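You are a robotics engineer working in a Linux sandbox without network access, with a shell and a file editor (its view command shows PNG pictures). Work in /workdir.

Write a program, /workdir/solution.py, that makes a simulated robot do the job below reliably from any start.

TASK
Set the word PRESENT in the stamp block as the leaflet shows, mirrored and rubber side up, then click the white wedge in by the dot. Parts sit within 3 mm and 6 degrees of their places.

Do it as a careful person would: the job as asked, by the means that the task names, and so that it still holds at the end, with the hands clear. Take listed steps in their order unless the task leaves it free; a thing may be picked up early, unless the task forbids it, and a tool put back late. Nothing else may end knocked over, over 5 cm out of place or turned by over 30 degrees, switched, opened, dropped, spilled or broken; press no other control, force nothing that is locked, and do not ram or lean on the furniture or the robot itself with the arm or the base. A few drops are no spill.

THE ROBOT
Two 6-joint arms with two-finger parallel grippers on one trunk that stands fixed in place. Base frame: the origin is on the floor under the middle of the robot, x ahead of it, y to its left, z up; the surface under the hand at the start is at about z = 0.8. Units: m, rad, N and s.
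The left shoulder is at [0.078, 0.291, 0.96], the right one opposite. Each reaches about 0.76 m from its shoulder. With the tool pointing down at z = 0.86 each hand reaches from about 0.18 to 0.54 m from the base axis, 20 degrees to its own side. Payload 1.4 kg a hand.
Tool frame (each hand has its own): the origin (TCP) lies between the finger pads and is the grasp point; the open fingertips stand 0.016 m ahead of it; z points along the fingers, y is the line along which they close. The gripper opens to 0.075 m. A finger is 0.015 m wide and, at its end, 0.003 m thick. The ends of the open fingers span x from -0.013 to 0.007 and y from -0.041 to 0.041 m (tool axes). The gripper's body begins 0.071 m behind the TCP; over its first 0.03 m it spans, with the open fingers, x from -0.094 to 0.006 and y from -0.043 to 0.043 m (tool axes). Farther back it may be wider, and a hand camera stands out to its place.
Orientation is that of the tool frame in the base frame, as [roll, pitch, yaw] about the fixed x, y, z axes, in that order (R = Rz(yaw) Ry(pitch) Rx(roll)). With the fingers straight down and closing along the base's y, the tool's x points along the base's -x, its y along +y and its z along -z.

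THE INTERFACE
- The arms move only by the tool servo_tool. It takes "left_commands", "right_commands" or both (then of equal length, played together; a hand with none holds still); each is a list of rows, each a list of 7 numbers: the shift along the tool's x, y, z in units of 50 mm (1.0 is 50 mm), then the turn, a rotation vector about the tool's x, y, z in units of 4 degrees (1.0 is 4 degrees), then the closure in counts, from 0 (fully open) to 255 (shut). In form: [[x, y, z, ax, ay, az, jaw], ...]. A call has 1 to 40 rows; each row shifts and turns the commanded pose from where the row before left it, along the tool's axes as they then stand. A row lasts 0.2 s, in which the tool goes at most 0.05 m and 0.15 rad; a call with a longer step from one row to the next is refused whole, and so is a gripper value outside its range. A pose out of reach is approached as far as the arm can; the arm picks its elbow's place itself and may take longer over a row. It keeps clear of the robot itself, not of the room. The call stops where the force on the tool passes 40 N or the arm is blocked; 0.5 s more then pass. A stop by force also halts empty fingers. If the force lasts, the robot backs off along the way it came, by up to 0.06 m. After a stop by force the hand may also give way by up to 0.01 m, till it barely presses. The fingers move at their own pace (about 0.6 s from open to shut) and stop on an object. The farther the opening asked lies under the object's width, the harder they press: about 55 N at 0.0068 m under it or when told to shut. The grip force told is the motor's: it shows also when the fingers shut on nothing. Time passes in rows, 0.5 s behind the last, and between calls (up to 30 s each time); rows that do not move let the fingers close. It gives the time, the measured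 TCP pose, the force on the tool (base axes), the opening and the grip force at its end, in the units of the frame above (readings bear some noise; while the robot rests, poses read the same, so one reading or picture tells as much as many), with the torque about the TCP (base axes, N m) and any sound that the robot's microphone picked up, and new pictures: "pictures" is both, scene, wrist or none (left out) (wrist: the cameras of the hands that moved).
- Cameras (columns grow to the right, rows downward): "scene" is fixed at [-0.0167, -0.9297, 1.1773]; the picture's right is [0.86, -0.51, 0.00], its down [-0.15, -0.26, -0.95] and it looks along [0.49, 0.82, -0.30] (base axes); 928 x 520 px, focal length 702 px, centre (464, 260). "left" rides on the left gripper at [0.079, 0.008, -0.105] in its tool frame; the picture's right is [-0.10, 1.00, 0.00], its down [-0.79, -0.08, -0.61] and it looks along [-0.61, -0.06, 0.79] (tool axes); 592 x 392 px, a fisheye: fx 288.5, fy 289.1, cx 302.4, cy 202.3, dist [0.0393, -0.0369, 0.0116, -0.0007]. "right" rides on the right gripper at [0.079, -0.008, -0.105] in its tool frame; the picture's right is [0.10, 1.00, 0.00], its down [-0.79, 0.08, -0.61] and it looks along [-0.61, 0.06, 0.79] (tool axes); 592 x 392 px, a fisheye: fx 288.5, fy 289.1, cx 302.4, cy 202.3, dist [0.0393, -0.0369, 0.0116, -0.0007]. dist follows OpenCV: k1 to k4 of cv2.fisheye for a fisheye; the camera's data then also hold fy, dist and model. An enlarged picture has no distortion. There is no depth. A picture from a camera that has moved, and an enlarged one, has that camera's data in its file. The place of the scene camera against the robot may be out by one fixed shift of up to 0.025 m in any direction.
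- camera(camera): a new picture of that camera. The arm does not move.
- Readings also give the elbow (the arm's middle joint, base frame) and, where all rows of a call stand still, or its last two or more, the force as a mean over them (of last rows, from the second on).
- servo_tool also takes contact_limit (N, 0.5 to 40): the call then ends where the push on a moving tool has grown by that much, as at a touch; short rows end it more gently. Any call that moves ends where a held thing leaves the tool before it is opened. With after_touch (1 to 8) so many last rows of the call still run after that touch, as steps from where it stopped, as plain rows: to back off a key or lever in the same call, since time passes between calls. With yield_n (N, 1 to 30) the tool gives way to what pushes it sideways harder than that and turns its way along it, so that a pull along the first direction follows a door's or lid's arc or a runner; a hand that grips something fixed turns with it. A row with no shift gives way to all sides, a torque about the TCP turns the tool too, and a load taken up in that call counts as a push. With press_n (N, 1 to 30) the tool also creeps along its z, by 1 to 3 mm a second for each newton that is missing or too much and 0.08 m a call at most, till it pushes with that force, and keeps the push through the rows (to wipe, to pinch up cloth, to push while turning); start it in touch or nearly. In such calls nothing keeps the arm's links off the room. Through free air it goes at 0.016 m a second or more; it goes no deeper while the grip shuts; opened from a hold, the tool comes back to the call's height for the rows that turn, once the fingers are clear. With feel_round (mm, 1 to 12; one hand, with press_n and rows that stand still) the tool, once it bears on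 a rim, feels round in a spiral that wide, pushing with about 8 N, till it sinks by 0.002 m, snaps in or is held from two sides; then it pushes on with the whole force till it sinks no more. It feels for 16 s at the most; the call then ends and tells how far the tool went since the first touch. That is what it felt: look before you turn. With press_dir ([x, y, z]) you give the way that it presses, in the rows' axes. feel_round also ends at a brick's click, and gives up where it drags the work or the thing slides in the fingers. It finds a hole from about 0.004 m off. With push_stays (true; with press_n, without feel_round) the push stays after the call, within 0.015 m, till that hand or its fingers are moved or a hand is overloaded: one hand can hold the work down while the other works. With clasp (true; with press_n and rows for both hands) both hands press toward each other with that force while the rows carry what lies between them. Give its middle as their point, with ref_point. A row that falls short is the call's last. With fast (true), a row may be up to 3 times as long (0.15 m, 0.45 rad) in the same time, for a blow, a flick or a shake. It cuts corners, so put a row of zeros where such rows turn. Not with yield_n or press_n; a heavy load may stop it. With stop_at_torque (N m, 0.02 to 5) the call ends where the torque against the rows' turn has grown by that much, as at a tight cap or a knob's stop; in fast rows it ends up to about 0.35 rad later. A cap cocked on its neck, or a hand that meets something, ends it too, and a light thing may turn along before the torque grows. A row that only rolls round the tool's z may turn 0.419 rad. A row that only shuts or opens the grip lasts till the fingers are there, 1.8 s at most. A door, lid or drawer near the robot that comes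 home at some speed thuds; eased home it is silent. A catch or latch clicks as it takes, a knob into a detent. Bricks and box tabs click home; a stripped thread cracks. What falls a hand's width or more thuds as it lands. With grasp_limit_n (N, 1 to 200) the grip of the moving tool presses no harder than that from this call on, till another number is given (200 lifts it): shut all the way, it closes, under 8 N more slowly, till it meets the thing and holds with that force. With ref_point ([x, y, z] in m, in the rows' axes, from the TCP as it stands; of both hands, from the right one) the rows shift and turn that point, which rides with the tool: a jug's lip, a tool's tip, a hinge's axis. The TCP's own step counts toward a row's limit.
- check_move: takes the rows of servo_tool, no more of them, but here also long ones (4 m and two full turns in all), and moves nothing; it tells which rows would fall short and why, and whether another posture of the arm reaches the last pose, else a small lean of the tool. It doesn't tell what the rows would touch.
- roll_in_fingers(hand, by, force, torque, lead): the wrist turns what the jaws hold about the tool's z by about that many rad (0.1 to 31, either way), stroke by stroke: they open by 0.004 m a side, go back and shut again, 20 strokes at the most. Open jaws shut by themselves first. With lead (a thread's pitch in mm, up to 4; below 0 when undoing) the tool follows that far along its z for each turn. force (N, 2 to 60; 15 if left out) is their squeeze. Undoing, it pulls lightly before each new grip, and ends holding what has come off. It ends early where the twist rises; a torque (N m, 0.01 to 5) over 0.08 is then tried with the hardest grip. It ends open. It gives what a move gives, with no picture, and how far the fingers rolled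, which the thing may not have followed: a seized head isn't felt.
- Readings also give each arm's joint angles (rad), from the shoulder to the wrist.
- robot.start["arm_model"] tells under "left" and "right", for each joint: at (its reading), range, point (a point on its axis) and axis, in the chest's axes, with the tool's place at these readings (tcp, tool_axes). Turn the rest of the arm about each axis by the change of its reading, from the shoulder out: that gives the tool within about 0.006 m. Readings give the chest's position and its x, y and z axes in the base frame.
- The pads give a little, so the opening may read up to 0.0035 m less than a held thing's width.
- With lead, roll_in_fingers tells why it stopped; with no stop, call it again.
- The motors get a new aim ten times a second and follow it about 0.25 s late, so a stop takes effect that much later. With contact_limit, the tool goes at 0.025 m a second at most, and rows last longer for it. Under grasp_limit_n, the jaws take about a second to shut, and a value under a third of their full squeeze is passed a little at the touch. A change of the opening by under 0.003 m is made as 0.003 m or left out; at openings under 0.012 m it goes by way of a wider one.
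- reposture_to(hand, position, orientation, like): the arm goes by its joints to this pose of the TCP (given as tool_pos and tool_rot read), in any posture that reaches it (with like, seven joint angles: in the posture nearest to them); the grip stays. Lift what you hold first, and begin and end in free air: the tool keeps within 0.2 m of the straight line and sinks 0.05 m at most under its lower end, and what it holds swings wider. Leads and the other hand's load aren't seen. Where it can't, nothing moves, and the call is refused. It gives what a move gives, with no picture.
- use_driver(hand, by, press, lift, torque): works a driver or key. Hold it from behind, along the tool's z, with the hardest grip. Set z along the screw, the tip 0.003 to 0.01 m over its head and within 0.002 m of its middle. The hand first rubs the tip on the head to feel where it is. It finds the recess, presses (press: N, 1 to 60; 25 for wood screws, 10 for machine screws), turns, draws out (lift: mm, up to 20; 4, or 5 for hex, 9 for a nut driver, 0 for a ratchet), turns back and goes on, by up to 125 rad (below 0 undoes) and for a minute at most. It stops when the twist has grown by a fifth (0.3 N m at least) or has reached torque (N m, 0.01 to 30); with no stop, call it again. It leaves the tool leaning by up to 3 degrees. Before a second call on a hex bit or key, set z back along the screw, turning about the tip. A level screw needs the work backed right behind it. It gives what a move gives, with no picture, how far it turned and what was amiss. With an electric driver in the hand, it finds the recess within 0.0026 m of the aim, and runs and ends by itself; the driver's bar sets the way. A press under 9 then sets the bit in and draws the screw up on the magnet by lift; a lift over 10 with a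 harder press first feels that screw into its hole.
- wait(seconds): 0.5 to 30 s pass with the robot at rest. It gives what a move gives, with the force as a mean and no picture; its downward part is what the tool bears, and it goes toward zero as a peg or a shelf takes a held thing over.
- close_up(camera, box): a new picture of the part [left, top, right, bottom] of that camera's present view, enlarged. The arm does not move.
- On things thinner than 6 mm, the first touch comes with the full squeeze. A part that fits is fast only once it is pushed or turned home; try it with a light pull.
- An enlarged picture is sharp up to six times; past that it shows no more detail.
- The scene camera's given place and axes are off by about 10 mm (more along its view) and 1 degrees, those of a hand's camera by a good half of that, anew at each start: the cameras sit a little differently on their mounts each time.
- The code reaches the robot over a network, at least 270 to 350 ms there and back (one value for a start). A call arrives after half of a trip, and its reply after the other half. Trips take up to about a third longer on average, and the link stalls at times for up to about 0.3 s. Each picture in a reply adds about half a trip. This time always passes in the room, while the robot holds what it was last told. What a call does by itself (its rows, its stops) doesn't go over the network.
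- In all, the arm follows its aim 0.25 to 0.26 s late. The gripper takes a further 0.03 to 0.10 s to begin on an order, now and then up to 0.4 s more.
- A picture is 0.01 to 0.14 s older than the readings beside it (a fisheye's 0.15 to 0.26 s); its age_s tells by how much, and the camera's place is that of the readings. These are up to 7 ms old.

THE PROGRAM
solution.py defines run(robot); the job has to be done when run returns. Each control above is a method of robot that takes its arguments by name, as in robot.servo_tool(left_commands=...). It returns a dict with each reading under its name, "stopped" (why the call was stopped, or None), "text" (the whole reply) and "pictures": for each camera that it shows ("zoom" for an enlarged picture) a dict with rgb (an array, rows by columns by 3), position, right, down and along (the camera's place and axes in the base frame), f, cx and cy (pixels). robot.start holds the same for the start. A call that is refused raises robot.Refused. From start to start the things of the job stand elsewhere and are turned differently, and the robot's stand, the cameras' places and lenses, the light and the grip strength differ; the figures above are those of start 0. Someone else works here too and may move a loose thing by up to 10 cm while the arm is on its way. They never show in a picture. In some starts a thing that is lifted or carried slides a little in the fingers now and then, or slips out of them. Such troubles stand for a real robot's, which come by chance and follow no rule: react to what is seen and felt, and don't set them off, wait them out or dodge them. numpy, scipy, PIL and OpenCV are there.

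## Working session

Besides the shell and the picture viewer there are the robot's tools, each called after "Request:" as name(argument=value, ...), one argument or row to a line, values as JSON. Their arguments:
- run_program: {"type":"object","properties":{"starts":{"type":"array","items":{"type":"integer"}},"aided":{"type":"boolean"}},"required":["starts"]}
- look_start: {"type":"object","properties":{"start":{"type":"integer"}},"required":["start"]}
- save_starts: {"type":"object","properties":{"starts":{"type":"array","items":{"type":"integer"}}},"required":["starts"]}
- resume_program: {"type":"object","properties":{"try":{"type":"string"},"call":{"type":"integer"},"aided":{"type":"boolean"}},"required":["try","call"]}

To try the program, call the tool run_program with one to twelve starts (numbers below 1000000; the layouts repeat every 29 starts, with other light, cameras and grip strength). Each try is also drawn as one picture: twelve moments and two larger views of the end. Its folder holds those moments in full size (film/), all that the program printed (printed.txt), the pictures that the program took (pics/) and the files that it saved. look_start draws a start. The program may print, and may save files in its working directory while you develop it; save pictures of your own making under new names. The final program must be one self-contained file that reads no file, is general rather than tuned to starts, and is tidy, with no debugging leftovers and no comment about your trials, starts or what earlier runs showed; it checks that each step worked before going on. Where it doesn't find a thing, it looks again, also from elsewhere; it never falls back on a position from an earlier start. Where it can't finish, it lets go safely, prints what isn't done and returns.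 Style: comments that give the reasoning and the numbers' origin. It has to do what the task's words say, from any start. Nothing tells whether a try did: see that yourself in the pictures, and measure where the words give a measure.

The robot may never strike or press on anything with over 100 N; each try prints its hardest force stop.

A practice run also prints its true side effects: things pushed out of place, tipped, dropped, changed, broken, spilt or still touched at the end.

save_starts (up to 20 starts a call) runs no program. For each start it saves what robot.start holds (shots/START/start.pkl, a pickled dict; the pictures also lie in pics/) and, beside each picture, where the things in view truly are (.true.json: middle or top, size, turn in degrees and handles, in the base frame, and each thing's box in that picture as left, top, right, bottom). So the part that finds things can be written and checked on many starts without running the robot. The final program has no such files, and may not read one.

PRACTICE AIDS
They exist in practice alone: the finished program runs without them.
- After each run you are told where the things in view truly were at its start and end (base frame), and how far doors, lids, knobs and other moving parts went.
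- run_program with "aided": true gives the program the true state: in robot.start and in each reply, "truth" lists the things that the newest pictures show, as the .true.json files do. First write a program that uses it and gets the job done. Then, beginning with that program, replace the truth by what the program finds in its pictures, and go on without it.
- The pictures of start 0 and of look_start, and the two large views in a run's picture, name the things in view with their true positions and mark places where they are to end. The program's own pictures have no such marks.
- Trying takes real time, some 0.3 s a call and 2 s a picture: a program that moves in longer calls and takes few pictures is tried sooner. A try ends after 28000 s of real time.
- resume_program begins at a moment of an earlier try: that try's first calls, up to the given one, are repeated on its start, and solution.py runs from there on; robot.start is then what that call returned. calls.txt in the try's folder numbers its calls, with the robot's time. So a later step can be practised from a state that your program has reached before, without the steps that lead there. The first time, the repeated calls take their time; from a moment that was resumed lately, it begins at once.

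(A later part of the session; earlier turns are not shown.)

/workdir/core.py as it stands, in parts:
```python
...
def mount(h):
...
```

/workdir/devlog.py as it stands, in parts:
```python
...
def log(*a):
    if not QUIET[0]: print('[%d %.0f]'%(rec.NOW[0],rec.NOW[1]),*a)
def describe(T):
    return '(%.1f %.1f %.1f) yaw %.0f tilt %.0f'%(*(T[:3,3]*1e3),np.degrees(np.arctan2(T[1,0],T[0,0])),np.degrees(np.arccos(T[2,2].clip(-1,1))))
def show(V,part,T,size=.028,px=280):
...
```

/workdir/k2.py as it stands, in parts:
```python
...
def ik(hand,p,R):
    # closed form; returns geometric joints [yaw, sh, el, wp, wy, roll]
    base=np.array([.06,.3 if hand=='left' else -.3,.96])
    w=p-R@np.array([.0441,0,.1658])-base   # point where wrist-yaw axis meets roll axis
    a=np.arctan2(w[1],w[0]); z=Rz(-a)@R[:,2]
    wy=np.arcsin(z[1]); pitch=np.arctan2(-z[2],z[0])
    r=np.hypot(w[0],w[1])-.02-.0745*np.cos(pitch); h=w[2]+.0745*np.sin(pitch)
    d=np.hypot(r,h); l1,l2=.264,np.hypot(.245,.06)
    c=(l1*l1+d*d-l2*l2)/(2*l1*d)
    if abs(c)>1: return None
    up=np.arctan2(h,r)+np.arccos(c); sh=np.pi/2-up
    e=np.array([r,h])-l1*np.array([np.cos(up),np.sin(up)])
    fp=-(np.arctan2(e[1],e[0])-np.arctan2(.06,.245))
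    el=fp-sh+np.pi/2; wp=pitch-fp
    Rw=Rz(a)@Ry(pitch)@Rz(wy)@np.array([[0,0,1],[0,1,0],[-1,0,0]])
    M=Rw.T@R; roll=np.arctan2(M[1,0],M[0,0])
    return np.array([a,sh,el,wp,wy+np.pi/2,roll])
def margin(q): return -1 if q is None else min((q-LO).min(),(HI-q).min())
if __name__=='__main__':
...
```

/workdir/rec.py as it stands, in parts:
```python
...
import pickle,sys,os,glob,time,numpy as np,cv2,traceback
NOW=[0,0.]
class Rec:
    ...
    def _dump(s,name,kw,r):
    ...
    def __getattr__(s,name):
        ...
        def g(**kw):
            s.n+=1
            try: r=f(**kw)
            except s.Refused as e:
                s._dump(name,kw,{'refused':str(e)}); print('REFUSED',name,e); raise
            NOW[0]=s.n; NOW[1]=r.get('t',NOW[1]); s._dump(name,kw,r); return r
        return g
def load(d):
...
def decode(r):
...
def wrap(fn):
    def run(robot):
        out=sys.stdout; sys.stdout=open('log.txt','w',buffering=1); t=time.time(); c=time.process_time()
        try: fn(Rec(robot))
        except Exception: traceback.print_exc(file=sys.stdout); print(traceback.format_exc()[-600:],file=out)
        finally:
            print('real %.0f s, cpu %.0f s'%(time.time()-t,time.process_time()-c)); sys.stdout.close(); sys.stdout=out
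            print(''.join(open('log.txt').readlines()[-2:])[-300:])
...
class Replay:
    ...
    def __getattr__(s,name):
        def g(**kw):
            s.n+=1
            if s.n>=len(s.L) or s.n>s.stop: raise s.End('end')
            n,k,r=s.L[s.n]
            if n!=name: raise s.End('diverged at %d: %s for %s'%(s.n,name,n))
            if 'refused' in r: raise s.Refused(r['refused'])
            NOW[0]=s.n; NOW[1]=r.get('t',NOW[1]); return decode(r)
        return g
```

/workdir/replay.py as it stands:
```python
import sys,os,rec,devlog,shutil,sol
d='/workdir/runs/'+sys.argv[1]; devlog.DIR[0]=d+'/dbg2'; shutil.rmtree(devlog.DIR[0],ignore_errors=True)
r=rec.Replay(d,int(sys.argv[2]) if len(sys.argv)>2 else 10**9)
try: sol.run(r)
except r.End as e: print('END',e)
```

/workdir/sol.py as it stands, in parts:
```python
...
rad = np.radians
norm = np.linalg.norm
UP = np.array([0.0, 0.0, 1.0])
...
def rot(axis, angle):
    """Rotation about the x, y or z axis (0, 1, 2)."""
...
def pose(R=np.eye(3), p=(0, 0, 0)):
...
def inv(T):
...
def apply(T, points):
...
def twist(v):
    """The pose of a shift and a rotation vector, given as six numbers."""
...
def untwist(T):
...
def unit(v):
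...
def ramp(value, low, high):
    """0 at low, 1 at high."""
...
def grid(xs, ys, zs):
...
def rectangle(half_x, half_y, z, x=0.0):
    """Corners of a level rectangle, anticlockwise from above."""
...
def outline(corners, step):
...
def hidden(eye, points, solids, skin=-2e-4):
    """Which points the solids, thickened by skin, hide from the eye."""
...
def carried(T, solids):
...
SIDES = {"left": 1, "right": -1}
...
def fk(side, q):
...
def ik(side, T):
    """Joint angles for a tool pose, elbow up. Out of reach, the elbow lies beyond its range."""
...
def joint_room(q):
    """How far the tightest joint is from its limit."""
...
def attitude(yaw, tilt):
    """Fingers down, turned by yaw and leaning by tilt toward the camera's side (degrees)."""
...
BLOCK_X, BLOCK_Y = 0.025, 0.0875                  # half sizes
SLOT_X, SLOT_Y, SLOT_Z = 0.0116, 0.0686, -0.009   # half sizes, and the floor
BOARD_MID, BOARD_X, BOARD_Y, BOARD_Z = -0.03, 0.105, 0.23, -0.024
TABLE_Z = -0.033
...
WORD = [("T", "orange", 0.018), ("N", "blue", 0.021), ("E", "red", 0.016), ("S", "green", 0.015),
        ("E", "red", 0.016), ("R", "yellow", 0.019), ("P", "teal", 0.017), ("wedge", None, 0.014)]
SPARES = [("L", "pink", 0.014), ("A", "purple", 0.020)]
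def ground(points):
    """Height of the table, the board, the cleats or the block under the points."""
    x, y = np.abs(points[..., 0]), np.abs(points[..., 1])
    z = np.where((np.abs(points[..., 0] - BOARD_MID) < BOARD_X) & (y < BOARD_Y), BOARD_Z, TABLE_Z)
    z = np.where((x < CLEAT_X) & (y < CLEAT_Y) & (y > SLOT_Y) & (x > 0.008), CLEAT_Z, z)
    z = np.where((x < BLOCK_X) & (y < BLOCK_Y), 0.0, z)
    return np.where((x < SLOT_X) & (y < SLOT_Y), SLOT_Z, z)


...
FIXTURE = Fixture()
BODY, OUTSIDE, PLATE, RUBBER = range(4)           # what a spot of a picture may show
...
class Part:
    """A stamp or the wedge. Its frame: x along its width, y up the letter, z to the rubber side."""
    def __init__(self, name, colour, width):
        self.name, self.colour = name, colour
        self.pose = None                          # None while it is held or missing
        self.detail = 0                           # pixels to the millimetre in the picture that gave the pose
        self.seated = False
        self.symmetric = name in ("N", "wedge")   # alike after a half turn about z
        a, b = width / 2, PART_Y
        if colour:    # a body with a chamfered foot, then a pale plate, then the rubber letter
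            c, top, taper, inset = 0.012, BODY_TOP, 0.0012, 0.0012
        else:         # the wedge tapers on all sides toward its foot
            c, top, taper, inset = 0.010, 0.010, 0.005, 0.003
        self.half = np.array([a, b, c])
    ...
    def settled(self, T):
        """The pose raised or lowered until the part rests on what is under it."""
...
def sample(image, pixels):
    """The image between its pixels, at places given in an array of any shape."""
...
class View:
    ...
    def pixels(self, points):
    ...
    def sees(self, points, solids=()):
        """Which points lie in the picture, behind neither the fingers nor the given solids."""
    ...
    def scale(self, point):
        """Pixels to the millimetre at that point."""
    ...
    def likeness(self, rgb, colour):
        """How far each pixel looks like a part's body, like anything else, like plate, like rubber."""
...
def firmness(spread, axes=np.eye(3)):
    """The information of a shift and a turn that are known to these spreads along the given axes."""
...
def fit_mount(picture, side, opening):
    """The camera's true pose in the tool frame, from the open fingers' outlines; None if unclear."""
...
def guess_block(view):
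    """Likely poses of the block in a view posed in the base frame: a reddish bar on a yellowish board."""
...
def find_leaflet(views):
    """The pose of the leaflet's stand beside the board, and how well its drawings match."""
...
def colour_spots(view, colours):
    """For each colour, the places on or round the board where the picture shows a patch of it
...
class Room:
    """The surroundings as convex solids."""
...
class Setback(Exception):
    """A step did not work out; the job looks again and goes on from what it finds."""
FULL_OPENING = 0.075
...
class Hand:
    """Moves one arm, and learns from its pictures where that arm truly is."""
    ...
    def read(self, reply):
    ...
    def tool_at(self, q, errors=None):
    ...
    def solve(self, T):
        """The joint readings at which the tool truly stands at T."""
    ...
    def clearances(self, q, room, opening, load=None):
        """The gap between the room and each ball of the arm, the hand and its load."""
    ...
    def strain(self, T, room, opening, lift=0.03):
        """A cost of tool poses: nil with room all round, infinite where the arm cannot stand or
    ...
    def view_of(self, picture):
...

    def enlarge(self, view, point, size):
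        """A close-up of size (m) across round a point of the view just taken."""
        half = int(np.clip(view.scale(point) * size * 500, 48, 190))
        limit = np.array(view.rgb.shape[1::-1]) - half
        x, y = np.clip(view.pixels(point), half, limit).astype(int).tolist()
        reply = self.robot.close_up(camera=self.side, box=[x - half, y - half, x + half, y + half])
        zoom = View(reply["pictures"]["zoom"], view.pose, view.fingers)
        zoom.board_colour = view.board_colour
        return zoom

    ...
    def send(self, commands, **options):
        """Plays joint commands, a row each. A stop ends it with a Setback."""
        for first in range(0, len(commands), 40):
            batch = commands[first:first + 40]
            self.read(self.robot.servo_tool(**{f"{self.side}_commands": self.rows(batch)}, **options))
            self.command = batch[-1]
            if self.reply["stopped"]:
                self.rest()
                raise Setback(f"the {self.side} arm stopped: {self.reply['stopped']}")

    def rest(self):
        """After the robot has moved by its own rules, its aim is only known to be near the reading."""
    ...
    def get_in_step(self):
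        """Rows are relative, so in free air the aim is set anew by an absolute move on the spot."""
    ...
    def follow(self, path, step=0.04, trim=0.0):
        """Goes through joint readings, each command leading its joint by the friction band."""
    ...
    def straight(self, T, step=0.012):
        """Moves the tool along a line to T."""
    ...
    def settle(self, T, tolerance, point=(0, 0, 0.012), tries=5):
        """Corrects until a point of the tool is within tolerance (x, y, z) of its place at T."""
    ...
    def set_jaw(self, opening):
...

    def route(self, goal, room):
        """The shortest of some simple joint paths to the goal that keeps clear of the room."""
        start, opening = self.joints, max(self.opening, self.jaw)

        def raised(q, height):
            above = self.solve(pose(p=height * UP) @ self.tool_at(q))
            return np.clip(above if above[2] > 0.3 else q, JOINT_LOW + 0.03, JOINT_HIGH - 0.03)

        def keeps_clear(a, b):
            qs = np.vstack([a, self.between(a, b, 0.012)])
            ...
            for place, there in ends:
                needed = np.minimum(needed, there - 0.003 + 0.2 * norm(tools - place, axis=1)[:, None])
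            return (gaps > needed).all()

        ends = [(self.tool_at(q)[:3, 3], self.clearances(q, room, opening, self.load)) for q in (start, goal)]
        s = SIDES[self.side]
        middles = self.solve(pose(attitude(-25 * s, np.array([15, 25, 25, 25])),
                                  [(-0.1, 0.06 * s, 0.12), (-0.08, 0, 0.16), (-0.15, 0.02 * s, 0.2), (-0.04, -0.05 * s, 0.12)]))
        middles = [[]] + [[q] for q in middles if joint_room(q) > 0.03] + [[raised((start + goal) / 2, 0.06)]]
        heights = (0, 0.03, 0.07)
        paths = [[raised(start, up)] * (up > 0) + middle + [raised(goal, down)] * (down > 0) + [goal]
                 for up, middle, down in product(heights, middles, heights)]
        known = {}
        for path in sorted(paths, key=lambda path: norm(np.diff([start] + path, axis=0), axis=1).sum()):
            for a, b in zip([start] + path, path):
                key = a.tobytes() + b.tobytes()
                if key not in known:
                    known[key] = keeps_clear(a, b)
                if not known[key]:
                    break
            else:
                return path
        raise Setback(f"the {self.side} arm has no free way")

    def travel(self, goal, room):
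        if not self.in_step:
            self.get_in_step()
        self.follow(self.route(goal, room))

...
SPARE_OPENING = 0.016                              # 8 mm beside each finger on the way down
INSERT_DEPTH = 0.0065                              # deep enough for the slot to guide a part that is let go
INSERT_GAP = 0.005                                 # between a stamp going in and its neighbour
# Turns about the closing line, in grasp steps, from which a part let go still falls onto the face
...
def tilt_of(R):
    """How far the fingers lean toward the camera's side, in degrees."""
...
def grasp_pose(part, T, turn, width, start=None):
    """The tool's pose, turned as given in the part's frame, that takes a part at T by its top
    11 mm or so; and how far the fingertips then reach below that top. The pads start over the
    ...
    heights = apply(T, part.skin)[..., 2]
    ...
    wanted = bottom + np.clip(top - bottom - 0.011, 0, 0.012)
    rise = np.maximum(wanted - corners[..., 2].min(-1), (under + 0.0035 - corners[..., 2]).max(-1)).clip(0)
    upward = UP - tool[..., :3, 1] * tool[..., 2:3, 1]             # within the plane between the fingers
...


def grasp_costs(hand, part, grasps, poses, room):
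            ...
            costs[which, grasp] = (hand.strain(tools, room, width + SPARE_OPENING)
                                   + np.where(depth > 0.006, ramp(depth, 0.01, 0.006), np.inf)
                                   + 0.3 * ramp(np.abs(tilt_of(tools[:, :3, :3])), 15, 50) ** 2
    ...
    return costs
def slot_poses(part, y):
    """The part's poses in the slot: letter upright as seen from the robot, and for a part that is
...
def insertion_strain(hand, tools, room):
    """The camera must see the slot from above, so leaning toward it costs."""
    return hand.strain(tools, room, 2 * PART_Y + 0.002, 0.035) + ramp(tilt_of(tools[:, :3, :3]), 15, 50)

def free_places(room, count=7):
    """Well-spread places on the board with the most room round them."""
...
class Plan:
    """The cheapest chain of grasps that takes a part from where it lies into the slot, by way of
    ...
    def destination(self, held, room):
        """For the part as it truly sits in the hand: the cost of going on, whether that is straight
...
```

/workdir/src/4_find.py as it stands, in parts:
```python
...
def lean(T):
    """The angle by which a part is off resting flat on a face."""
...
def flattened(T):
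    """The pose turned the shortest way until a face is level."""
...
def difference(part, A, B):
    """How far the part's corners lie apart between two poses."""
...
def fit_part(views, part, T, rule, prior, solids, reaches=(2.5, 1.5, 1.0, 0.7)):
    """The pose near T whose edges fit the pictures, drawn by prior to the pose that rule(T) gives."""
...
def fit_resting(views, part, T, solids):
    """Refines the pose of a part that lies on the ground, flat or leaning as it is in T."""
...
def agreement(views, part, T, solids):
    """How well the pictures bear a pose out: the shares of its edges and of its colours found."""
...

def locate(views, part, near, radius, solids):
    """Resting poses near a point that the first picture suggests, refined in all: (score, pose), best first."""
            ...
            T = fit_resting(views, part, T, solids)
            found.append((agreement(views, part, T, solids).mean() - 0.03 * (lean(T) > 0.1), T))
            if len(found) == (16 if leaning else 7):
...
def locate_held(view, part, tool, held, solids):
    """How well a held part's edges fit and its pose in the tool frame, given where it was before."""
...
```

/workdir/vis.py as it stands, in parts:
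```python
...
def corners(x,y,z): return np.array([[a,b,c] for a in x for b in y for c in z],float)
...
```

```bash
cd /workdir && python3 - <<'E'
p='src/2_things.py'; s=open(p).read()
s=s.replace('''    return np.where((x < SLOT_X) & (y < SLOT_Y), SLOT_Z, z)''','''    # The slot counts as a little larger, or a part seen slightly off in it would be put on its rim.
    return np.where((x < SLOT_X + 0.0012) & (y < SLOT_Y + 0.002), SLOT_Z, z)''')
s=s.replace('''        self.pose = None                          # None while it is held or missing
''','''        self.pose = None                          # where it was last seen; None once it is lifted
        self.lost = True                          # it is neither there nor in a hand
''')
open(p,'w').write(s)

p='src/4_find.py'; s=open(p).read()
s=s.replace('''def locate(views''','''def merit(views, part, T, solids):
    """One score for a resting pose. Colour counts only as far as edges bear it out, for paper has
    the wedge's colour all over; and leaning is less likely than lying flat."""
    edges, colours = agreement(views, part, T, solids)
    return (edges + min(colours, edges + 0.25)) / 2 - 0.03 * (lean(T) > 0.1)


def locate(views''',1)
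s=s.replace("found.append((agreement(views, part, T, solids).mean() - 0.03 * (lean(T) > 0.1), T))","found.append((merit(views, part, T, solids), T))")
open(p,'w').write(s)

p='src/7_hand.py'; s=open(p).read()
s=s.replace('''            self.command = batch[-1]
''','''            self.command = batch[-1]
            if "out of reach" in self.reply["text"]:
                self.in_step = False
''')
s=s.replace('''    def enlarge(self''','''    def doubt_base(self):
        """The board lies loose, and a push on the block may have slid it by a millimetre or two."""
        self.covariance[[6, 7, 11], [6, 7, 11]] += np.array([0.0015, 0.0015, 0.005]) ** 2

    def enlarge(self''')
s=s.replace('''+ [[raised((start + goal) / 2, 0.06)]]
        heights = (0, 0.03, 0.07)''','''+ [[raised((start + goal) / 2, 0.06)], [self.home]]
        heights = (0, 0.03, 0.07, 0.12)''')
open(p,'w').write(s)

p='src/8_plan.py'; s=open(p).read()
s=s.replace("INSERT_GAP = 0.005                                 # between a stamp going in and its neighbour","INSERT_GAP = 0.007                                 # to its neighbour: along the slot, pictures may be 3 mm out")
s=s.replace("+ ramp(tilt_of(tools[:, :3, :3]), 15, 50)","+ 3.5 * ramp(tilt_of(tools[:, :3, :3]), 15, 50)")
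s=s.replace('''    rise = np.maximum(wanted - corners[..., 2].min(-1), (under + 0.0035 - corners[..., 2]).max(-1)).clip(0)''','''    # The tips stay 3.5 mm off the ground, or just 2 where a part stands out little from the slot.
    under += np.clip(top[..., None] - under - 0.007, 0.002, 0.0035)
    rise = np.maximum(wanted - corners[..., 2].min(-1), (under - corners[..., 2]).max(-1)).clip(0)''')
s=s.replace("np.where(depth > 0.006, ramp(depth, 0.01, 0.006), np.inf)","np.where(depth > 0.0035, 2.5 * ramp(depth, 0.01, 0.0035) ** 2, np.inf)")
open(p,'w').write(s)
E
cat > src/9_job.py <<'E'
# ---------------------------------------------------------------------------------------------
# Looking
# ---------------------------------------------------------------------------------------------

# Scores of merit(): in close-ups true poses get over 0.6 and false ones under 0.55; wide pictures
# show less, and what they suggest is always checked in a close-up before it is gripped.
SURE, LIKELY = 0.57, 0.48


class Bench:
    """What is known of the things on the table, and the looking that keeps it true."""

    def __init__(self, robot):
        self.hands = [Hand(robot, side) for side in SIDES]
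        self.hand = self.hands[0]                  # the one at work; the other waits at home
        self.word = [Part(*entry) for entry in WORD]
        self.wedge = self.word[-1]
        self.parts = self.word + [Part(*entry) for entry in SPARES]
        self.leaflet = None
        self.ruled_out = []                        # colours and places that proved to be no part

    def others(self, part=None):
        return [other for other in self.parts if other.pose is not None and other is not part]

    def solids(self, part=None):
        """What may hide this part: the block, the board and all other parts."""
        poses = [(other, other.pose) for other in self.others(part) if not other.lost]
        if self.hand.load and self.hand.load[0] is not part:
            poses.append((self.hand.load[0], self.hand.tool @ self.hand.load[1]))
        return FIXTURE.solids + [carried(T, [other.solid])[0] for other, T in poses]

    def room(self, part=None, hand=None):
        """A lost part still counts where it was, in case it was only overlooked."""
        other = self.hands[(hand or self.hand) is self.hands[0]]
        return Room(self.others(part), self.leaflet, other.tool_at(other.home))

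    def use(self, hand):
        if hand is not self.hand:
            self.hand.travel(self.hand.home, self.room())
            self.hand = hand

    # ----- The first look round

    def leave_start(self):
        """Brings both hands home, away from the leaflet's stand, which is as high as they are."""
        for hand in self.hands:
            hand.get_in_step()
            start = hand.reading
            x, y, z = start[:3, 3]
            places = []
            if z < 0.95:
                # A low hand has the leaning sheet over it or before it, and steps out first.
                places = [(x, y + 0.11, z), (x - 0.1, y + 0.11, z + 0.1)] if x > 0.4 else [(x - 0.06, y, z)]
                places.append((min(x - 0.06, 0.28), places[-1][1], 1.03))
            hand.follow([ik(hand.side, pose(start[:3, :3], place)) for place in places] + [hand.home], 0.025)

    def calibrate(self, hand):
        """Finds the camera's true place on the gripper, against several backgrounds if need be."""
        mounts = []
        for shift in (None, (0, 0), (0.04, -0.08), (-0.03, -0.04), (0.04, 0)):
            if shift is None:
                picture = hand.robot.start["pictures"][hand.side]
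            else:
                place = (shift[0], shift[1] * SIDES[hand.side], 0)
                hand.follow([ik(hand.side, pose(p=place) @ fk(hand.side, hand.home))])
                picture = hand.picture()
            mounts += [mount for mount in [fit_mount(picture, hand.side, hand.opening)] if mount is not None]
            if len(mounts) == 2:
                break
        if not mounts:
            raise Setback(f"the {hand.side} camera does not show the fingers clearly")
        hand.mount = mounts[0] @ twist(untwist(inv(mounts[0]) @ mounts[-1]) / 2)

    def find_block(self, hand):
        """Looks for the block from one high place after another."""
        s = SIDES[hand.side]
        for x, y, yaw in ((0.33, 0.12, -25), (0.3, 0.03, -10), (0.27, 0.2, -10), (0.33, 0.18, -45), (0.27, 0.1, 0)):
            hand.follow([ik(hand.side, pose(attitude(yaw * s, 10), (x, y * s, 1.0)))])
            picture = hand.picture()
            for guess in guess_block(hand.view_of(picture)):
                hand.base = inv(guess)
                view = hand.view_of(picture)
                if hand.place(view, FIXTURE.solids):
                    return view
            hand.base = np.eye(4)
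        raise Setback("the stamp block was not found")

    def survey(self):
        self.leave_start()
        for hand in self.hands:
            self.calibrate(hand)
        left, right = self.hands
        views = [self.find_block(left)]
        # From its home the right hand sees the leaflet, and mostly the block too.
        right.base = twist(left.errors[6:12]) @ left.base
        views.append(right.look(FIXTURE.solids))
        if not views[-1].placed:
            left.follow([left.home])
            picture, joints, right.base = right.picture(), right.joints, np.eye(4)
            self.find_block(right)
            right.follow([right.home])
            views[-1] = right.look(FIXTURE.solids)
        self.leaflet, match = find_leaflet(views)
        log("leaflet", self.leaflet[:2, 3], match)
        self.notice(views[0])
        for point in ((-0.05, 0.1, BOARD_Z), (-0.05, -0.13, BOARD_Z)):
            self.go_and_see(np.array(point), 0.27)
            self.spot_wedge(self.look())

    # ----- Looking for parts

    def go_and_see(self, point, distance, wanted=UP, seen_from=(), part=None):
        """Brings a camera to where it sees a point from about the wanted direction, and from
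        elsewhere than before."""
        yaws, tilts, offs = grid(np.arange(-120, 121, 15), np.arange(-35, 21, 5), (4, 12, 20)).T
        R = attitude(yaws, tilts)
        options = []
        for hand in self.hands:
            # The point is to show so many degrees above the picture's middle, where the fingers end.
            rays = (R @ hand.mount[:3, :3] @ rot(0, rad(offs)))[..., 2]
            room = self.room(hand=hand)
            for reach in distance * np.array([1, 1.2, 1.5]):
                eyes = point - reach * rays
                tools = pose(R, eyes - R @ hand.mount[:3, 3])
                q = hand.solve(tools)
                ok = np.flatnonzero(joint_room(q) > 0.06)
                ok = ok[hand.clearances(q[ok], room, FULL_OPENING).min(1, initial=1) > 0.02]
                # Seen from 20 degrees aside, a part shows its sides as well as its top.
                cost = ((np.arccos(-rays[ok] @ wanted) - rad(20)) / rad(20)) ** 2
                for eye in seen_from:
                    cost += 4 * ramp(norm(rays[ok] - unit(point - eye), axis=1), 0.6, 0.2)
                block = apply(inv(tools[ok] @ hand.mount), grid([0], (-BLOCK_Y, 0, BLOCK_Y), [0]))
                slopes = block[..., :2] / block[..., 2:].clip(0.01)
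                cost += 1 - ((np.abs(slopes[..., 0]) < 1.2) & (np.abs(slopes[..., 1] + 0.25) < 0.45)).mean(1)
                cost += 0.4 * norm(q[ok] - hand.joints, axis=1) + 0.7 * (hand is not self.hand) + 3 * (reach / distance - 1)
                options += [(c, hand, q[k], eyes[k]) for c, k in zip(cost, ok)]
        solids = self.solids(part) if part else []
        options = sorted(options, key=lambda option: option[0])[:40]
        for _, hand, q, eye in sorted(options, key=lambda option: hidden(option[3], point[None], solids)[0])[:5]:
            self.use(hand)
            hand.jaw = FULL_OPENING
            if hand.route(q, self.room()):
                return hand.travel(q, self.room())
        raise Setback("no camera can be brought to see that place")

    def look(self):
        """A picture by the hand at work, from which all that is known is brought up to date."""
        view = self.hand.look(self.solids())
        if view.placed:
            self.notice(view)
        return view

    def notice(self, view):
        """Marks loose stamps that are no longer where they were as lost, and looks for the lost ones."""
        for part in self.others():
            if part.lost or part.seated or not part.colour:
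                continue
            solids, middle = self.solids(part), part.pose[:3, 3]
            if view.scale(middle) < 0.9 or view.sees(apply(part.pose, part.skin[::7]), solids).mean() < 0.6:
                continue
            points = np.vstack([middle + grid(*[(-0.006, 0, 0.006)] * 3), apply(part.pose, part.spots)])
            if view.likeness(sample(view.rgb, view.pixels(points)), part.colour)[BODY].mean() < 0.06:
                log("  gone", part.name, middle)
                part.lost = True
            elif view.scale(middle) > 1.35 * part.detail:
                self.adopt(part, view, [middle])
        lost = [part for part in self.parts if part.lost and part.colour]
        spots = colour_spots(view, {part.colour for part in lost}) if lost else {}
        for part in lost:
            self.adopt(part, view, [spot for spot in spots[part.colour] if self.is_open(part, spot)])

    def is_open(self, part, place):
        """Whether a place is neither another part's nor ruled out for this one."""
        taken = [other.pose[:3, 3] for other in self.others(part) if not other.lost]
        taken += [spot for colour, spot in self.ruled_out if colour == part.colour]
        if self.hand.load:
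            taken.append((self.hand.tool @ self.hand.load[1])[:3, 3])
        return all(norm(place - spot) > 0.013 for spot in taken)

    def adopt(self, part, view, places, least=LIKELY):
        """Takes the best pose near any of the places as the part's, if it is good enough."""
        found = [locate([view], part, place, 10, self.solids(part))[0] for place in places]
        score, T = max((pair for pair in found if self.is_open(part, pair[1][:3, 3])), key=lambda pair: pair[0], default=(0, None))
        if score > least:
            part.pose, part.detail, part.lost = T, view.scale(T[:3, 3]), False
            log("  adopt", part.name, "%.2f" % score, describe(T, part))

    def spot_wedge(self, view, on_paper=False):
        """Checks what might be the wedge in close-ups. On the board it shows as a pale patch, on
        the white paper round the board by its edges alone."""
        wedge = self.wedge
        if not wedge.lost:
            return
        places = list(colour_spots(view, [None])[None])
        if on_paper:
            strip = outline(rectangle(BOARD_X + 0.022, BOARD_Y + 0.022, TABLE_Z + 0.008, BOARD_MID), 0.033)[:, :3]
            strip = strip[view.sees(strip, self.solids()) & (norm(strip - view.eye, axis=1) < 0.3)]
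            found = sorted((locate([view], wedge, place, 24, self.solids())[0] for place in strip), key=lambda pair: -pair[0])
            log("  paper", [("%.2f" % score, (T[:2, 3] * 1e3).round()) for score, T in found[:4]])
            places += [T[:3, 3] for score, T in found if score > LIKELY and self.is_open(wedge, T[:3, 3])][:3]
        for place in places:
            if wedge.lost and self.is_open(wedge, place):
                self.adopt(wedge, self.hand.enlarge(view, place, 0.075), [place], SURE)

    def search(self, part):
        """Looks over the board and the table round it until something like the part turns up."""
        for distance in (0.23, 0.19, 0.3):
            for x, y in ((0.06, -0.13), (-0.1, -0.16), (0.06, 0.02), (-0.12, 0.0), (-0.1, 0.17), (0.04, 0.17), (0, -0.25)):
                self.go_and_see(np.array([x, y, BOARD_Z]), distance)
                view = self.look()
                if part is self.wedge:
                    self.spot_wedge(view, on_paper=True)
                if not part.lost:
                    return
            self.ruled_out.clear()
        raise Setback(f"the {part.name} was not found")

    def inspect(self, part):
        """Finds how a part lies, in close-ups from as many sides as it takes to be sure."""
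        zooms = []
        for _ in range(9):
            if part.lost:
                zooms = []
                self.search(part)
            before = part.pose[:3, 3]
            wanted = unit(UP + 0.8 * part.pose[:3, 2] * bool(part.colour))
            self.go_and_see(before, 0.17, wanted, [zoom.eye for zoom in zooms], part)
            view = self.look()
            if part.lost or norm(part.pose[:3, 3] - before) > 0.025:
                zooms = []
                continue
            zooms.insert(0, self.hand.enlarge(view, part.pose[:3, 3], 0.075))
            solids = self.solids(part)
            found = locate(zooms, part, part.pose[:3, 3], 14, solids)
            for axis in range(3):                  # the same box, the other way round
                T = fit_resting(zooms, part, found[0][1] @ pose(rot(axis, np.pi)), solids)
                found.append((merit(zooms, part, T, solids), T))
            score, T = max(found, key=lambda pair: pair[0])
            rival = max((other for other, A in found if difference(part, A, T) > 0.005), default=0)
            log("inspect", part.name, self.hand.side, "%.2f rival %.2f" % (score, rival), describe(T, part), show(zooms[0], part, T))
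            if score > SURE - 0.1:
                part.pose, part.detail = T, zooms[0].scale(T[:3, 3])
            if score > SURE and (score - rival > 0.05 or len(zooms) == 3):
                return
            if score < SURE - 0.1 or len(zooms) == 3:
                self.ruled_out.append((part.colour, before))
                part.lost = True
        raise Setback(f"the {part.name} could not be made out")


# ---------------------------------------------------------------------------------------------
# The job
# ---------------------------------------------------------------------------------------------

class Job(Bench):
    """Takes the parts to the slot, one after the other."""

    # ----- Taking and putting down

    def check_place(self, part):
        """Refines a part's pose from where the hand stands, just before it is gripped."""
        view = self.look()
        if part.lost:
            raise Setback(f"the {part.name} has been moved")
        zoom, solids = self.hand.enlarge(view, part.pose[:3, 3], 0.06), self.solids(part)
        T = fit_resting([zoom], part, part.pose, solids)
        score = merit([zoom], part, T, solids)
        if score < 0.7:
            # From a flat angle a small error of the arm shifts the part far in the picture.
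            found = [pair for pair in locate([zoom], part, part.pose[:3, 3], 10, solids) if pair[0] > score]
            alike = [pair for pair in found if difference(part, pair[1], pose(part.pose[:3, :3], pair[1][:3, 3])) < 0.003]
            score, T = (alike + [pair for pair in found if pair[0] > score + 0.1] + [(score, T)])[0]
        log("check", part.name, "%.2f" % score, "%.1f" % (difference(part, T, part.pose) * 1e3), describe(T, part), show(zoom, part, T))
        if difference(part, T, part.pose) > 0.008 or score < 0.45:
            raise Setback(f"the {part.name} is not as it was")
        part.pose = T

    def check_load(self):
        """Finds how the held part sits in the fingers now, and gives its pose."""
        hand = self.hand
        part, held = hand.load
        if hand.is_empty():
            raise Setback(f"the {part.name} has slipped out")
        view = self.look()
        zoom = hand.enlarge(view, (hand.tool @ held)[:3, 3], 0.06)
        score, now = locate_held(zoom, part, hand.tool, held, self.solids(part))
        log("load", part.name, "%.2f" % score, ((now - held)[:3, 3] * 1e3).round(1), (untwist(now @ inv(held))[4] * 1e3).round(), describe(hand.tool @ now, part), show(zoom, part, hand.tool @ now))
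        if score > 0.4:
            hand.load = (part, now)
        return hand.tool @ hand.load[1]

    def pick(self, plan):
        hand, part = self.hand, plan.part
        hand.jaw = plan.width + SPARE_OPENING
        hand.travel(hand.solve(pose(p=0.03 * UP) @ plan.tool()), self.room())
        self.check_place(part)
        hand.straight(pose(p=0.022 * UP) @ plan.tool())
        hand.straight(plan.tool())
        self.check_place(part)
        hand.settle(plan.tool(), (0.0015, 0.0015, 0.0012), tries=3)
        held = inv(hand.tool) @ part.pose
        hand.set_jaw(plan.width - 0.009)           # the full squeeze
        log("grip", part.name, "%.1f of %.1f" % (hand.opening * 1e3, plan.width * 1e3), hand.reply[hand.side + "_grip_force"])
        if not -0.0045 < hand.opening - plan.width < 0.002:
            raise Setback(f"the grip on the {part.name} missed")
        # The pads centre the part and turn its faces parallel to them.
        squaring = twist(np.r_[0, 0, 0, np.cross(held[:3, :3] @ plan.turn[:, 1], (0, 1, 0)) * plan.square])
        hand.load, part.pose = (part, pose(squaring[:3, :3] @ held[:3, :3], held[:3, 3] * [1, 0, 1])), None
        hand.rise(0.03)
        self.check_load()

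    def let_go(self):
        """Opens the fingers a little and draws them straight up."""
        hand = self.hand
        if hand.load:
            (part, held), hand.load = hand.load, None
            part.pose, part.detail = part.settled(flattened(hand.tool @ held)), 0
        hand.set_jaw(hand.opening + 0.012)
        hand.rise(0.035)

    def carry(self, T):
        hand = self.hand
        hand.travel(hand.solve(T @ inv(hand.load[1])), self.room())

    def put_down(self, T):
        hand = self.hand
        self.carry(pose(p=0.022 * UP) @ T)
        before = hand.load[1]
        self.check_load()
        part, held = hand.load
        T = part.settled(T @ inv(before) @ held)   # a slip in the fingers must not turn the hand
        hand.straight(T @ inv(held))
        hand.settle(T @ inv(held), (0.004, 0.004, 0.001), tries=2)
        self.let_go()

    def recover(self):
        """Frees the hand: what it still holds goes down where there is room."""
        hand = self.hand
        for attempt in range(6):
            try:
                if hand.load and hand.is_empty():
                    hand.load[0].lost, hand.load = True, None
                if not hand.load:
                    return self.let_go()
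                hand.rise(0.025)
                self.check_load()
                (part, held), room = hand.load, self.room()
                tips = Rotation.from_rotvec(np.outer(rad([0, 90, -90]), hand.tool[:3, 1])).as_matrix()
                faces = np.array([flattened(pose(R) @ hand.tool @ held)[:3, :3] for R in tips])
                R = (rot(2, rad(np.arange(0, 360, 15)))[:, None] @ faces).reshape(-1, 1, 3, 3)
                poses = part.settled(pose(R, free_places(room)).reshape(-1, 4, 4))
                costs = hand.strain(poses @ inv(held), room, hand.opening + 0.01) + poses[:, 2, 2] * -0.5
                return self.put_down(poses[np.argsort(costs)[3 * attempt]])
            except Setback as setback:
                log("RECOVER", setback)
        raise Setback("the hand could not be freed")

    # ----- The slot

    def place_of(self, part):
        """The y of a part's middle in the finished row."""
        widths = [2 * other.half[0] for other in self.word[:self.word.index(part)]]
        return SLOT_Y - sum(widths) - part.half[0]

    def entry_of(self, part):
        """The y at which a part goes in: a little short of the row, or midway in what is left."""
        end = min([SLOT_Y] + [other.pose[1, 3] - other.half[0] for other in self.word if other.seated])
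        return end - part.half[0] - min(INSERT_GAP, (end + SLOT_Y) / 2 - part.half[0])

    def stands_in_row(self, part):
        """Whether the part stands in the slot the right way round, near enough for the next to
        push it home. The wedge need not be down yet."""
        x, y, z = part.pose[:3, 3]
        upright = min(difference(part, part.pose, pose(goal[:3, :3], part.pose[:3, 3])) for goal in slot_poses(part, 0))
        return upright < 0.003 and abs(x) < 0.003 and z < part.half[2] - 0.003 and y > self.place_of(part) - 0.005

    def seat(self, part):
        """Notes that the part is in the row, and has pushed the earlier ones along."""
        part.seated = True
        short = np.clip(self.place_of(part) - part.pose[1, 3] - 0.002, 0, None)
        for other in self.word[:self.word.index(part) + 1]:
            if other.colour:
                y = max(self.place_of(other) - short, -1 if other is part else other.pose[1, 3])
                other.pose = pose(rot(2, -np.pi / 2), (0, y, SLOT_Z + other.half[2]))

    def insert(self, goal):
        """Lowers the held part into the slot at goal, and slides a stamp up to the row."""
        hand, part = self.hand, self.hand.load[0]

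        def tool(T):
            return T @ inv(hand.load[1])

        def foot(T):
            return apply(T, [-part.half[2] * UP])[0]

        self.carry(pose(p=(INSERT_DEPTH + 0.022) * UP) @ goal)
        self.check_load()
        over = pose(p=(INSERT_DEPTH + 0.003) * UP) @ goal
        hand.straight(tool(pose(p=0.016 * UP) @ over))
        for attempt in range(3):
            hand.straight(tool(over))
            for _ in range(4):
                hand.settle(tool(over), (0.0006, 0.0012, 0.0015), foot(hand.load[1]), tries=3)
                T = self.check_load()
                miss, turn = foot(T) - foot(over), untwist(T @ inv(over))[3:]
                log("over", (miss * 1e3).round(1), np.degrees(turn).round(1))
                # The slot has 0.6 mm of play a side, and a stamp's foot a chamfer of 1.2 mm.
                if (np.abs(miss) < (0.0009, 0.002, 0.003)).all() and norm(turn) < rad(2.5):
                    break
            hand.straight(tool(goal), 0.004)
            hand.settle(tool(goal), (0.01, 0.01, 0.0015), foot(hand.load[1]), tries=2)
            T = self.check_load()
            log("down", ((foot(T) - foot(goal)) * 1e3).round(1), np.degrees(untwist(T @ inv(goal))[3:]).round(1), hand.reply[hand.side + "_force"])
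            if foot(T)[2] < -0.003:
                break
        else:
            raise Setback(f"the {part.name} does not go into the slot")
        for push in (0.002, 0.0045, 0.007) * bool(part.colour):
            end = pose(goal[:3, :3], (0, self.place_of(part) + push, goal[2, 3]))
            hand.straight(tool(end), 0.004)
            lag = end[1, 3] - (hand.tool @ hand.load[1])[1, 3]
            log("slid", push, "lag %.1f" % (lag * 1e3), hand.reply[hand.side + "_force"])
            if lag > 0.002:                        # more than in free air: it has met the row
                break
        y = min((hand.tool @ hand.load[1])[1, 3], self.place_of(part))
        self.let_go()
        part.pose = pose(goal[:3, :3], (0, y, SLOT_Z + part.half[2]))
        for hand in self.hands:
            hand.doubt_base()

    def check_seat(self, part):
        """Looks, from where the hand has let go, whether the part stands as it was put."""
        zoom, solids = self.hand.enlarge(self.look(), part.pose[:3, 3], 0.07), self.solids(part)
        starts = [pose(p=(0, shift, 0)) @ part.pose for shift in (0, -0.003, 0.003)]
        prior = firmness((0.001, 0.01, 0.0005 if part.colour else 0.003, 0.01, 0.01, 0.03))
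        poses = [fit_part([zoom], part, start, lambda _: start, prior, solids) for start in starts]
        score, T = max(((merit([zoom], part, T, solids), T) for T in poses), key=lambda pair: pair[0])
        rival = max((other for other, A in locate([zoom], part, T[:3, 3], 10, solids) if difference(part, A, T) > 0.006), default=0)
        log("seat", part.name, "%.2f rival %.2f" % (score, rival), describe(T, part), show(zoom, part, T))
        part.pose = T
        return score > max(SURE, rival) and self.stands_in_row(part)

    def set_part(self, part):
        tried = []
        for _ in range(14):
            try:
                self.inspect(part)
                if self.stands_in_row(part):
                    return self.seat(part)
                plan = Plan(self.hands, part, self.entry_of(part), [self.room(part, hand) for hand in self.hands], tried)
                log("plan", part.name, "%.2f" % plan.cost, plan.hand.side, plan.turn[:, 1], "tilt %.0f" % tilt_of(plan.tool()[:3, :3]))
                if not np.isfinite(plan.cost):
                    raise Setback(f"no grasp reaches the {part.name}")
                tried.append((plan.hand, plan.tool()[:3, :3]))
                self.use(plan.hand)
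                self.pick(plan)
                tried.clear()
                cost, direct, T = plan.destination(self.hand.load[1], self.room())
                log("destination", "%.2f" % cost, direct, describe(T), "tilt %.0f" % tilt_of((T @ inv(self.hand.load[1]))[:3, :3]))
                if not np.isfinite(cost):
                    raise Setback(f"the {part.name} sits badly in the fingers")
                if not direct:
                    self.put_down(T)
                    continue
                self.insert(T)
                if self.check_seat(part):
                    return self.seat(part)
            except Setback as setback:
                log("SETBACK", setback)
                self.recover()
        raise Setback(f"the {part.name} could not be set")

    def press_wedge(self):
        wedge = self.wedge
        options = []
        for hand in self.hands:
            R = attitude(*grid(np.arange(-180, 180, 15), (0, -5, 5), [0]).T[:2])
            top = np.array([0, self.place_of(wedge) - 0.0015, SLOT_Z + 2 * wedge.half[2]])
            tools = pose(R, top - R @ [0, 0, 0.016])
            costs = hand.strain(tools, self.room(wedge, hand), 0.0) + 0.7 * (hand is not self.hand) + np.abs(tilt_of(R)) / 20
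            options.append((costs.min(), hand, tools[costs.argmin()]))
        cost, hand, tool = min(options, key=lambda option: option[0])
        log("press", cost, hand.side, describe(tool))
        self.use(hand)
        hand.jaw = 0.0
        hand.travel(hand.solve(pose(p=0.025 * UP) @ tool), self.room())
        self.look()
        hand.straight(pose(p=0.008 * UP) @ tool)
        self.look()
        hand.settle(pose(p=0.008 * UP) @ tool, (0.001, 0.001, 0.002))
        for force in (6, 14, 22, 30):
            hand.send([hand.command] * 12, press_n=force)
            log("pressed", force, apply(hand.tool, [[0, 0, 0.016]])[0] * 1e3, hand.reply[hand.side + "_force"], hand.reply["text"].split("chest axes")[1][50:])
            hand.picture()
            log(describe(wedge.pose, wedge))
            if "click" in hand.reply["text"]:
                break
        hand.rest()
        hand.jaw = 0.0
        hand.rise(0.04)
        hand.set_jaw(0.04)
        self.check_seat(wedge)

    def do(self):
        self.survey()
        for part in self.word:
            self.set_part(part)
        self.press_wedge()
        self.hand.travel(self.hand.home, self.room())


def run(robot):
    Job(robot).do()
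E
python3 - <<'E'
p='/workdir/src/7_hand.py'; s=open(p).read()
s=s.replace('''        raise Setback(f"the {self.side} arm has no free way")

    def travel(self, goal, room):
        if not self.in_step:
            self.get_in_step()
        self.follow(self.route(goal, room))''','''        return None

    def travel(self, goal, room):
        if not self.in_step:
            self.get_in_step()
        path = self.route(goal, room)
        if not path:
            raise Setback(f"the {self.side} arm has no free way")
        self.follow(path)''')
s=s.replace('''    def route(self''','''    def is_empty(self):
        """Whether the fingers have shut as far as they were told, on nothing."""
        return self.opening < self.jaw + 0.002

    def route(self''')
s=s.replace('''"""The shortest of some simple joint paths to the goal that keeps clear of the room."""''','''"""The shortest of some simple joint paths to the goal that keeps clear of the room, if any."""''')
open(p,'w').write(s)
p='/workdir/src/9_job.py'; s=open(p).read()
s=s.replace("            picture, joints, right.base = right.picture(), right.joints, np.eye(4)\n","            right.base = np.eye(4)\n")
open(p,'w').write(s)

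p='/workdir/devlog.py'; s=open(p).read()
s=s.replace('''def describe(T):
    return '(%.1f %.1f %.1f) yaw %.0f tilt %.0f'%(*(T[:3,3]*1e3),np.degrees(np.arctan2(T[1,0],T[0,0])),np.degrees(np.arccos(T[2,2].clip(-1,1))))''','''def describe(T,part=None):
    yaw,tilt=np.degrees(np.arctan2(T[1,0],T[0,0])),np.degrees(np.arccos(T[2,2].clip(-1,1)))
    s='(%.1f %.1f %.1f) yaw %.0f tilt %.0f'%(*(T[:3,3]*1e3),yaw,tilt)
    if part is not None and rec.TRUE.get('B') is not None:
        B,by=rec.TRUE['B']; a=np.radians(-90-by); R=np.array([[np.cos(a),-np.sin(a),0],[np.sin(a),np.cos(a),0],[0,0,1]])
        tt=[(R@(np.array(t['centre'])-B),t) for t in rec.TRUE['all'] if t['name'].startswith(part.colour+' letter' if part.colour else 'locking')]
        if tt:
            c,t=min(tt,key=lambda p:np.linalg.norm(p[0]-T[:3,3])); s+=' ERR %s dyaw %.0f ttilt %d'%(((T[:3,3]-c)*1e3).round(1),(yaw-t['yaw']-np.degrees(a)+180)%360-180,t['tilt'])
    return s''')
open(p,'w').write(s)
p='/workdir/rec.py'; s=open(p).read()
s=s.replace("NOW=[0,0.]","""NOW=[0,0.]; TRUE={}; LIMIT=[1300]
STD=('stopped','text','t','truth','pictures','taken')
def note(r):
    if 'truth' in r and r.get('pictures'):
        TRUE['all']=r['truth']
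        for t in r['truth']:
            if t['name']=='stamp block': TRUE['B']=(np.array(t['centre'])+[0,0,.012],t['yaw'])
    odd={k:v for k,v in r.items() if k not in STD and not k.startswith(('left_','right_','chest')) and 'times; it' not in k and 'joints allow' not in k}
    if odd or r.get('stopped'): print('[%d] ODD'%NOW[0],r.get('stopped'),odd)""")
s=s.replace("s._dump(name,kw,r); return r","s._dump(name,kw,r); note(r)\n            if NOW[1]>LIMIT[0]: raise RuntimeError('dev time limit')\n            return r")
s=s.replace("NOW[1]=r.get('t',NOW[1]); return decode(r)","NOW[1]=r.get('t',NOW[1]); note(r); return decode(r)")
s=s.replace("print('real %.0f s, cpu %.0f s'%(time.time()-t,time.process_time()-c))","print('real %.0f s, cpu %.0f s, %d MB'%(time.time()-t,time.process_time()-c,__import__('resource').getrusage(0).ru_maxrss/1e3))")
open(p,'w').write(s)
E
cd /workdir && python3 build.py && python3 -m pyflakes sol.py 2>&1 | head; python3 replay.py 009_start9 16 | cut -c1-160
```

```text
python3.13: No module named pyflakes
[10 13]   place left share 0.94 rough [ 20.7  28.5  -2.9  58.2 -78.7 104.8]
[11 13]   place right share 0.87 rough [ -6.5   0.8  -6.5   2.5 -16.  -60.8]
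[11 13] leaflet [-0.037 -0.523] 1.2611130941374769
[11 13]   adopt T 0.59 (-60.4 -150.9 -12.0) yaw 59 tilt 0 ERR [ 0.6 -0.9 -0. ] dyaw -5 ttilt 0
[11 13]   adopt S 0.57 (-105.0 -212.5 -11.8) yaw 92 tilt 86 ERR [-0.   6.5  0.2] dyaw 3 ttilt 0
[11 13]   adopt R 0.60 (-92.2 75.4 -12.0) yaw -89 tilt 0 ERR [-0.2  0.4 -0. ] dyaw -5 ttilt 0
[11 13]   adopt L 0.64 (-92.2 0.3 -12.0) yaw 83 tilt 0 ERR [-0.2  0.3 -0. ] dyaw 178 ttilt 0
[13 21]   place left share 0.94  [ 3.1  3.5 -0.6  5.3  0.3 -2.7]
[13 21]   adopt N 0.53 (31.4 -231.3 -12.0) yaw -49 tilt 0 ERR [ 1.4 -2.3 -0. ] dyaw 171 ttilt 0
[13 21]   adopt E 0.63 (-76.3 -63.7 -12.0) yaw 7 tilt 0 ERR [ 0.7 -0.7 -0. ] dyaw 3 ttilt 0
END diverged at 14: close_up for servo_tool
```

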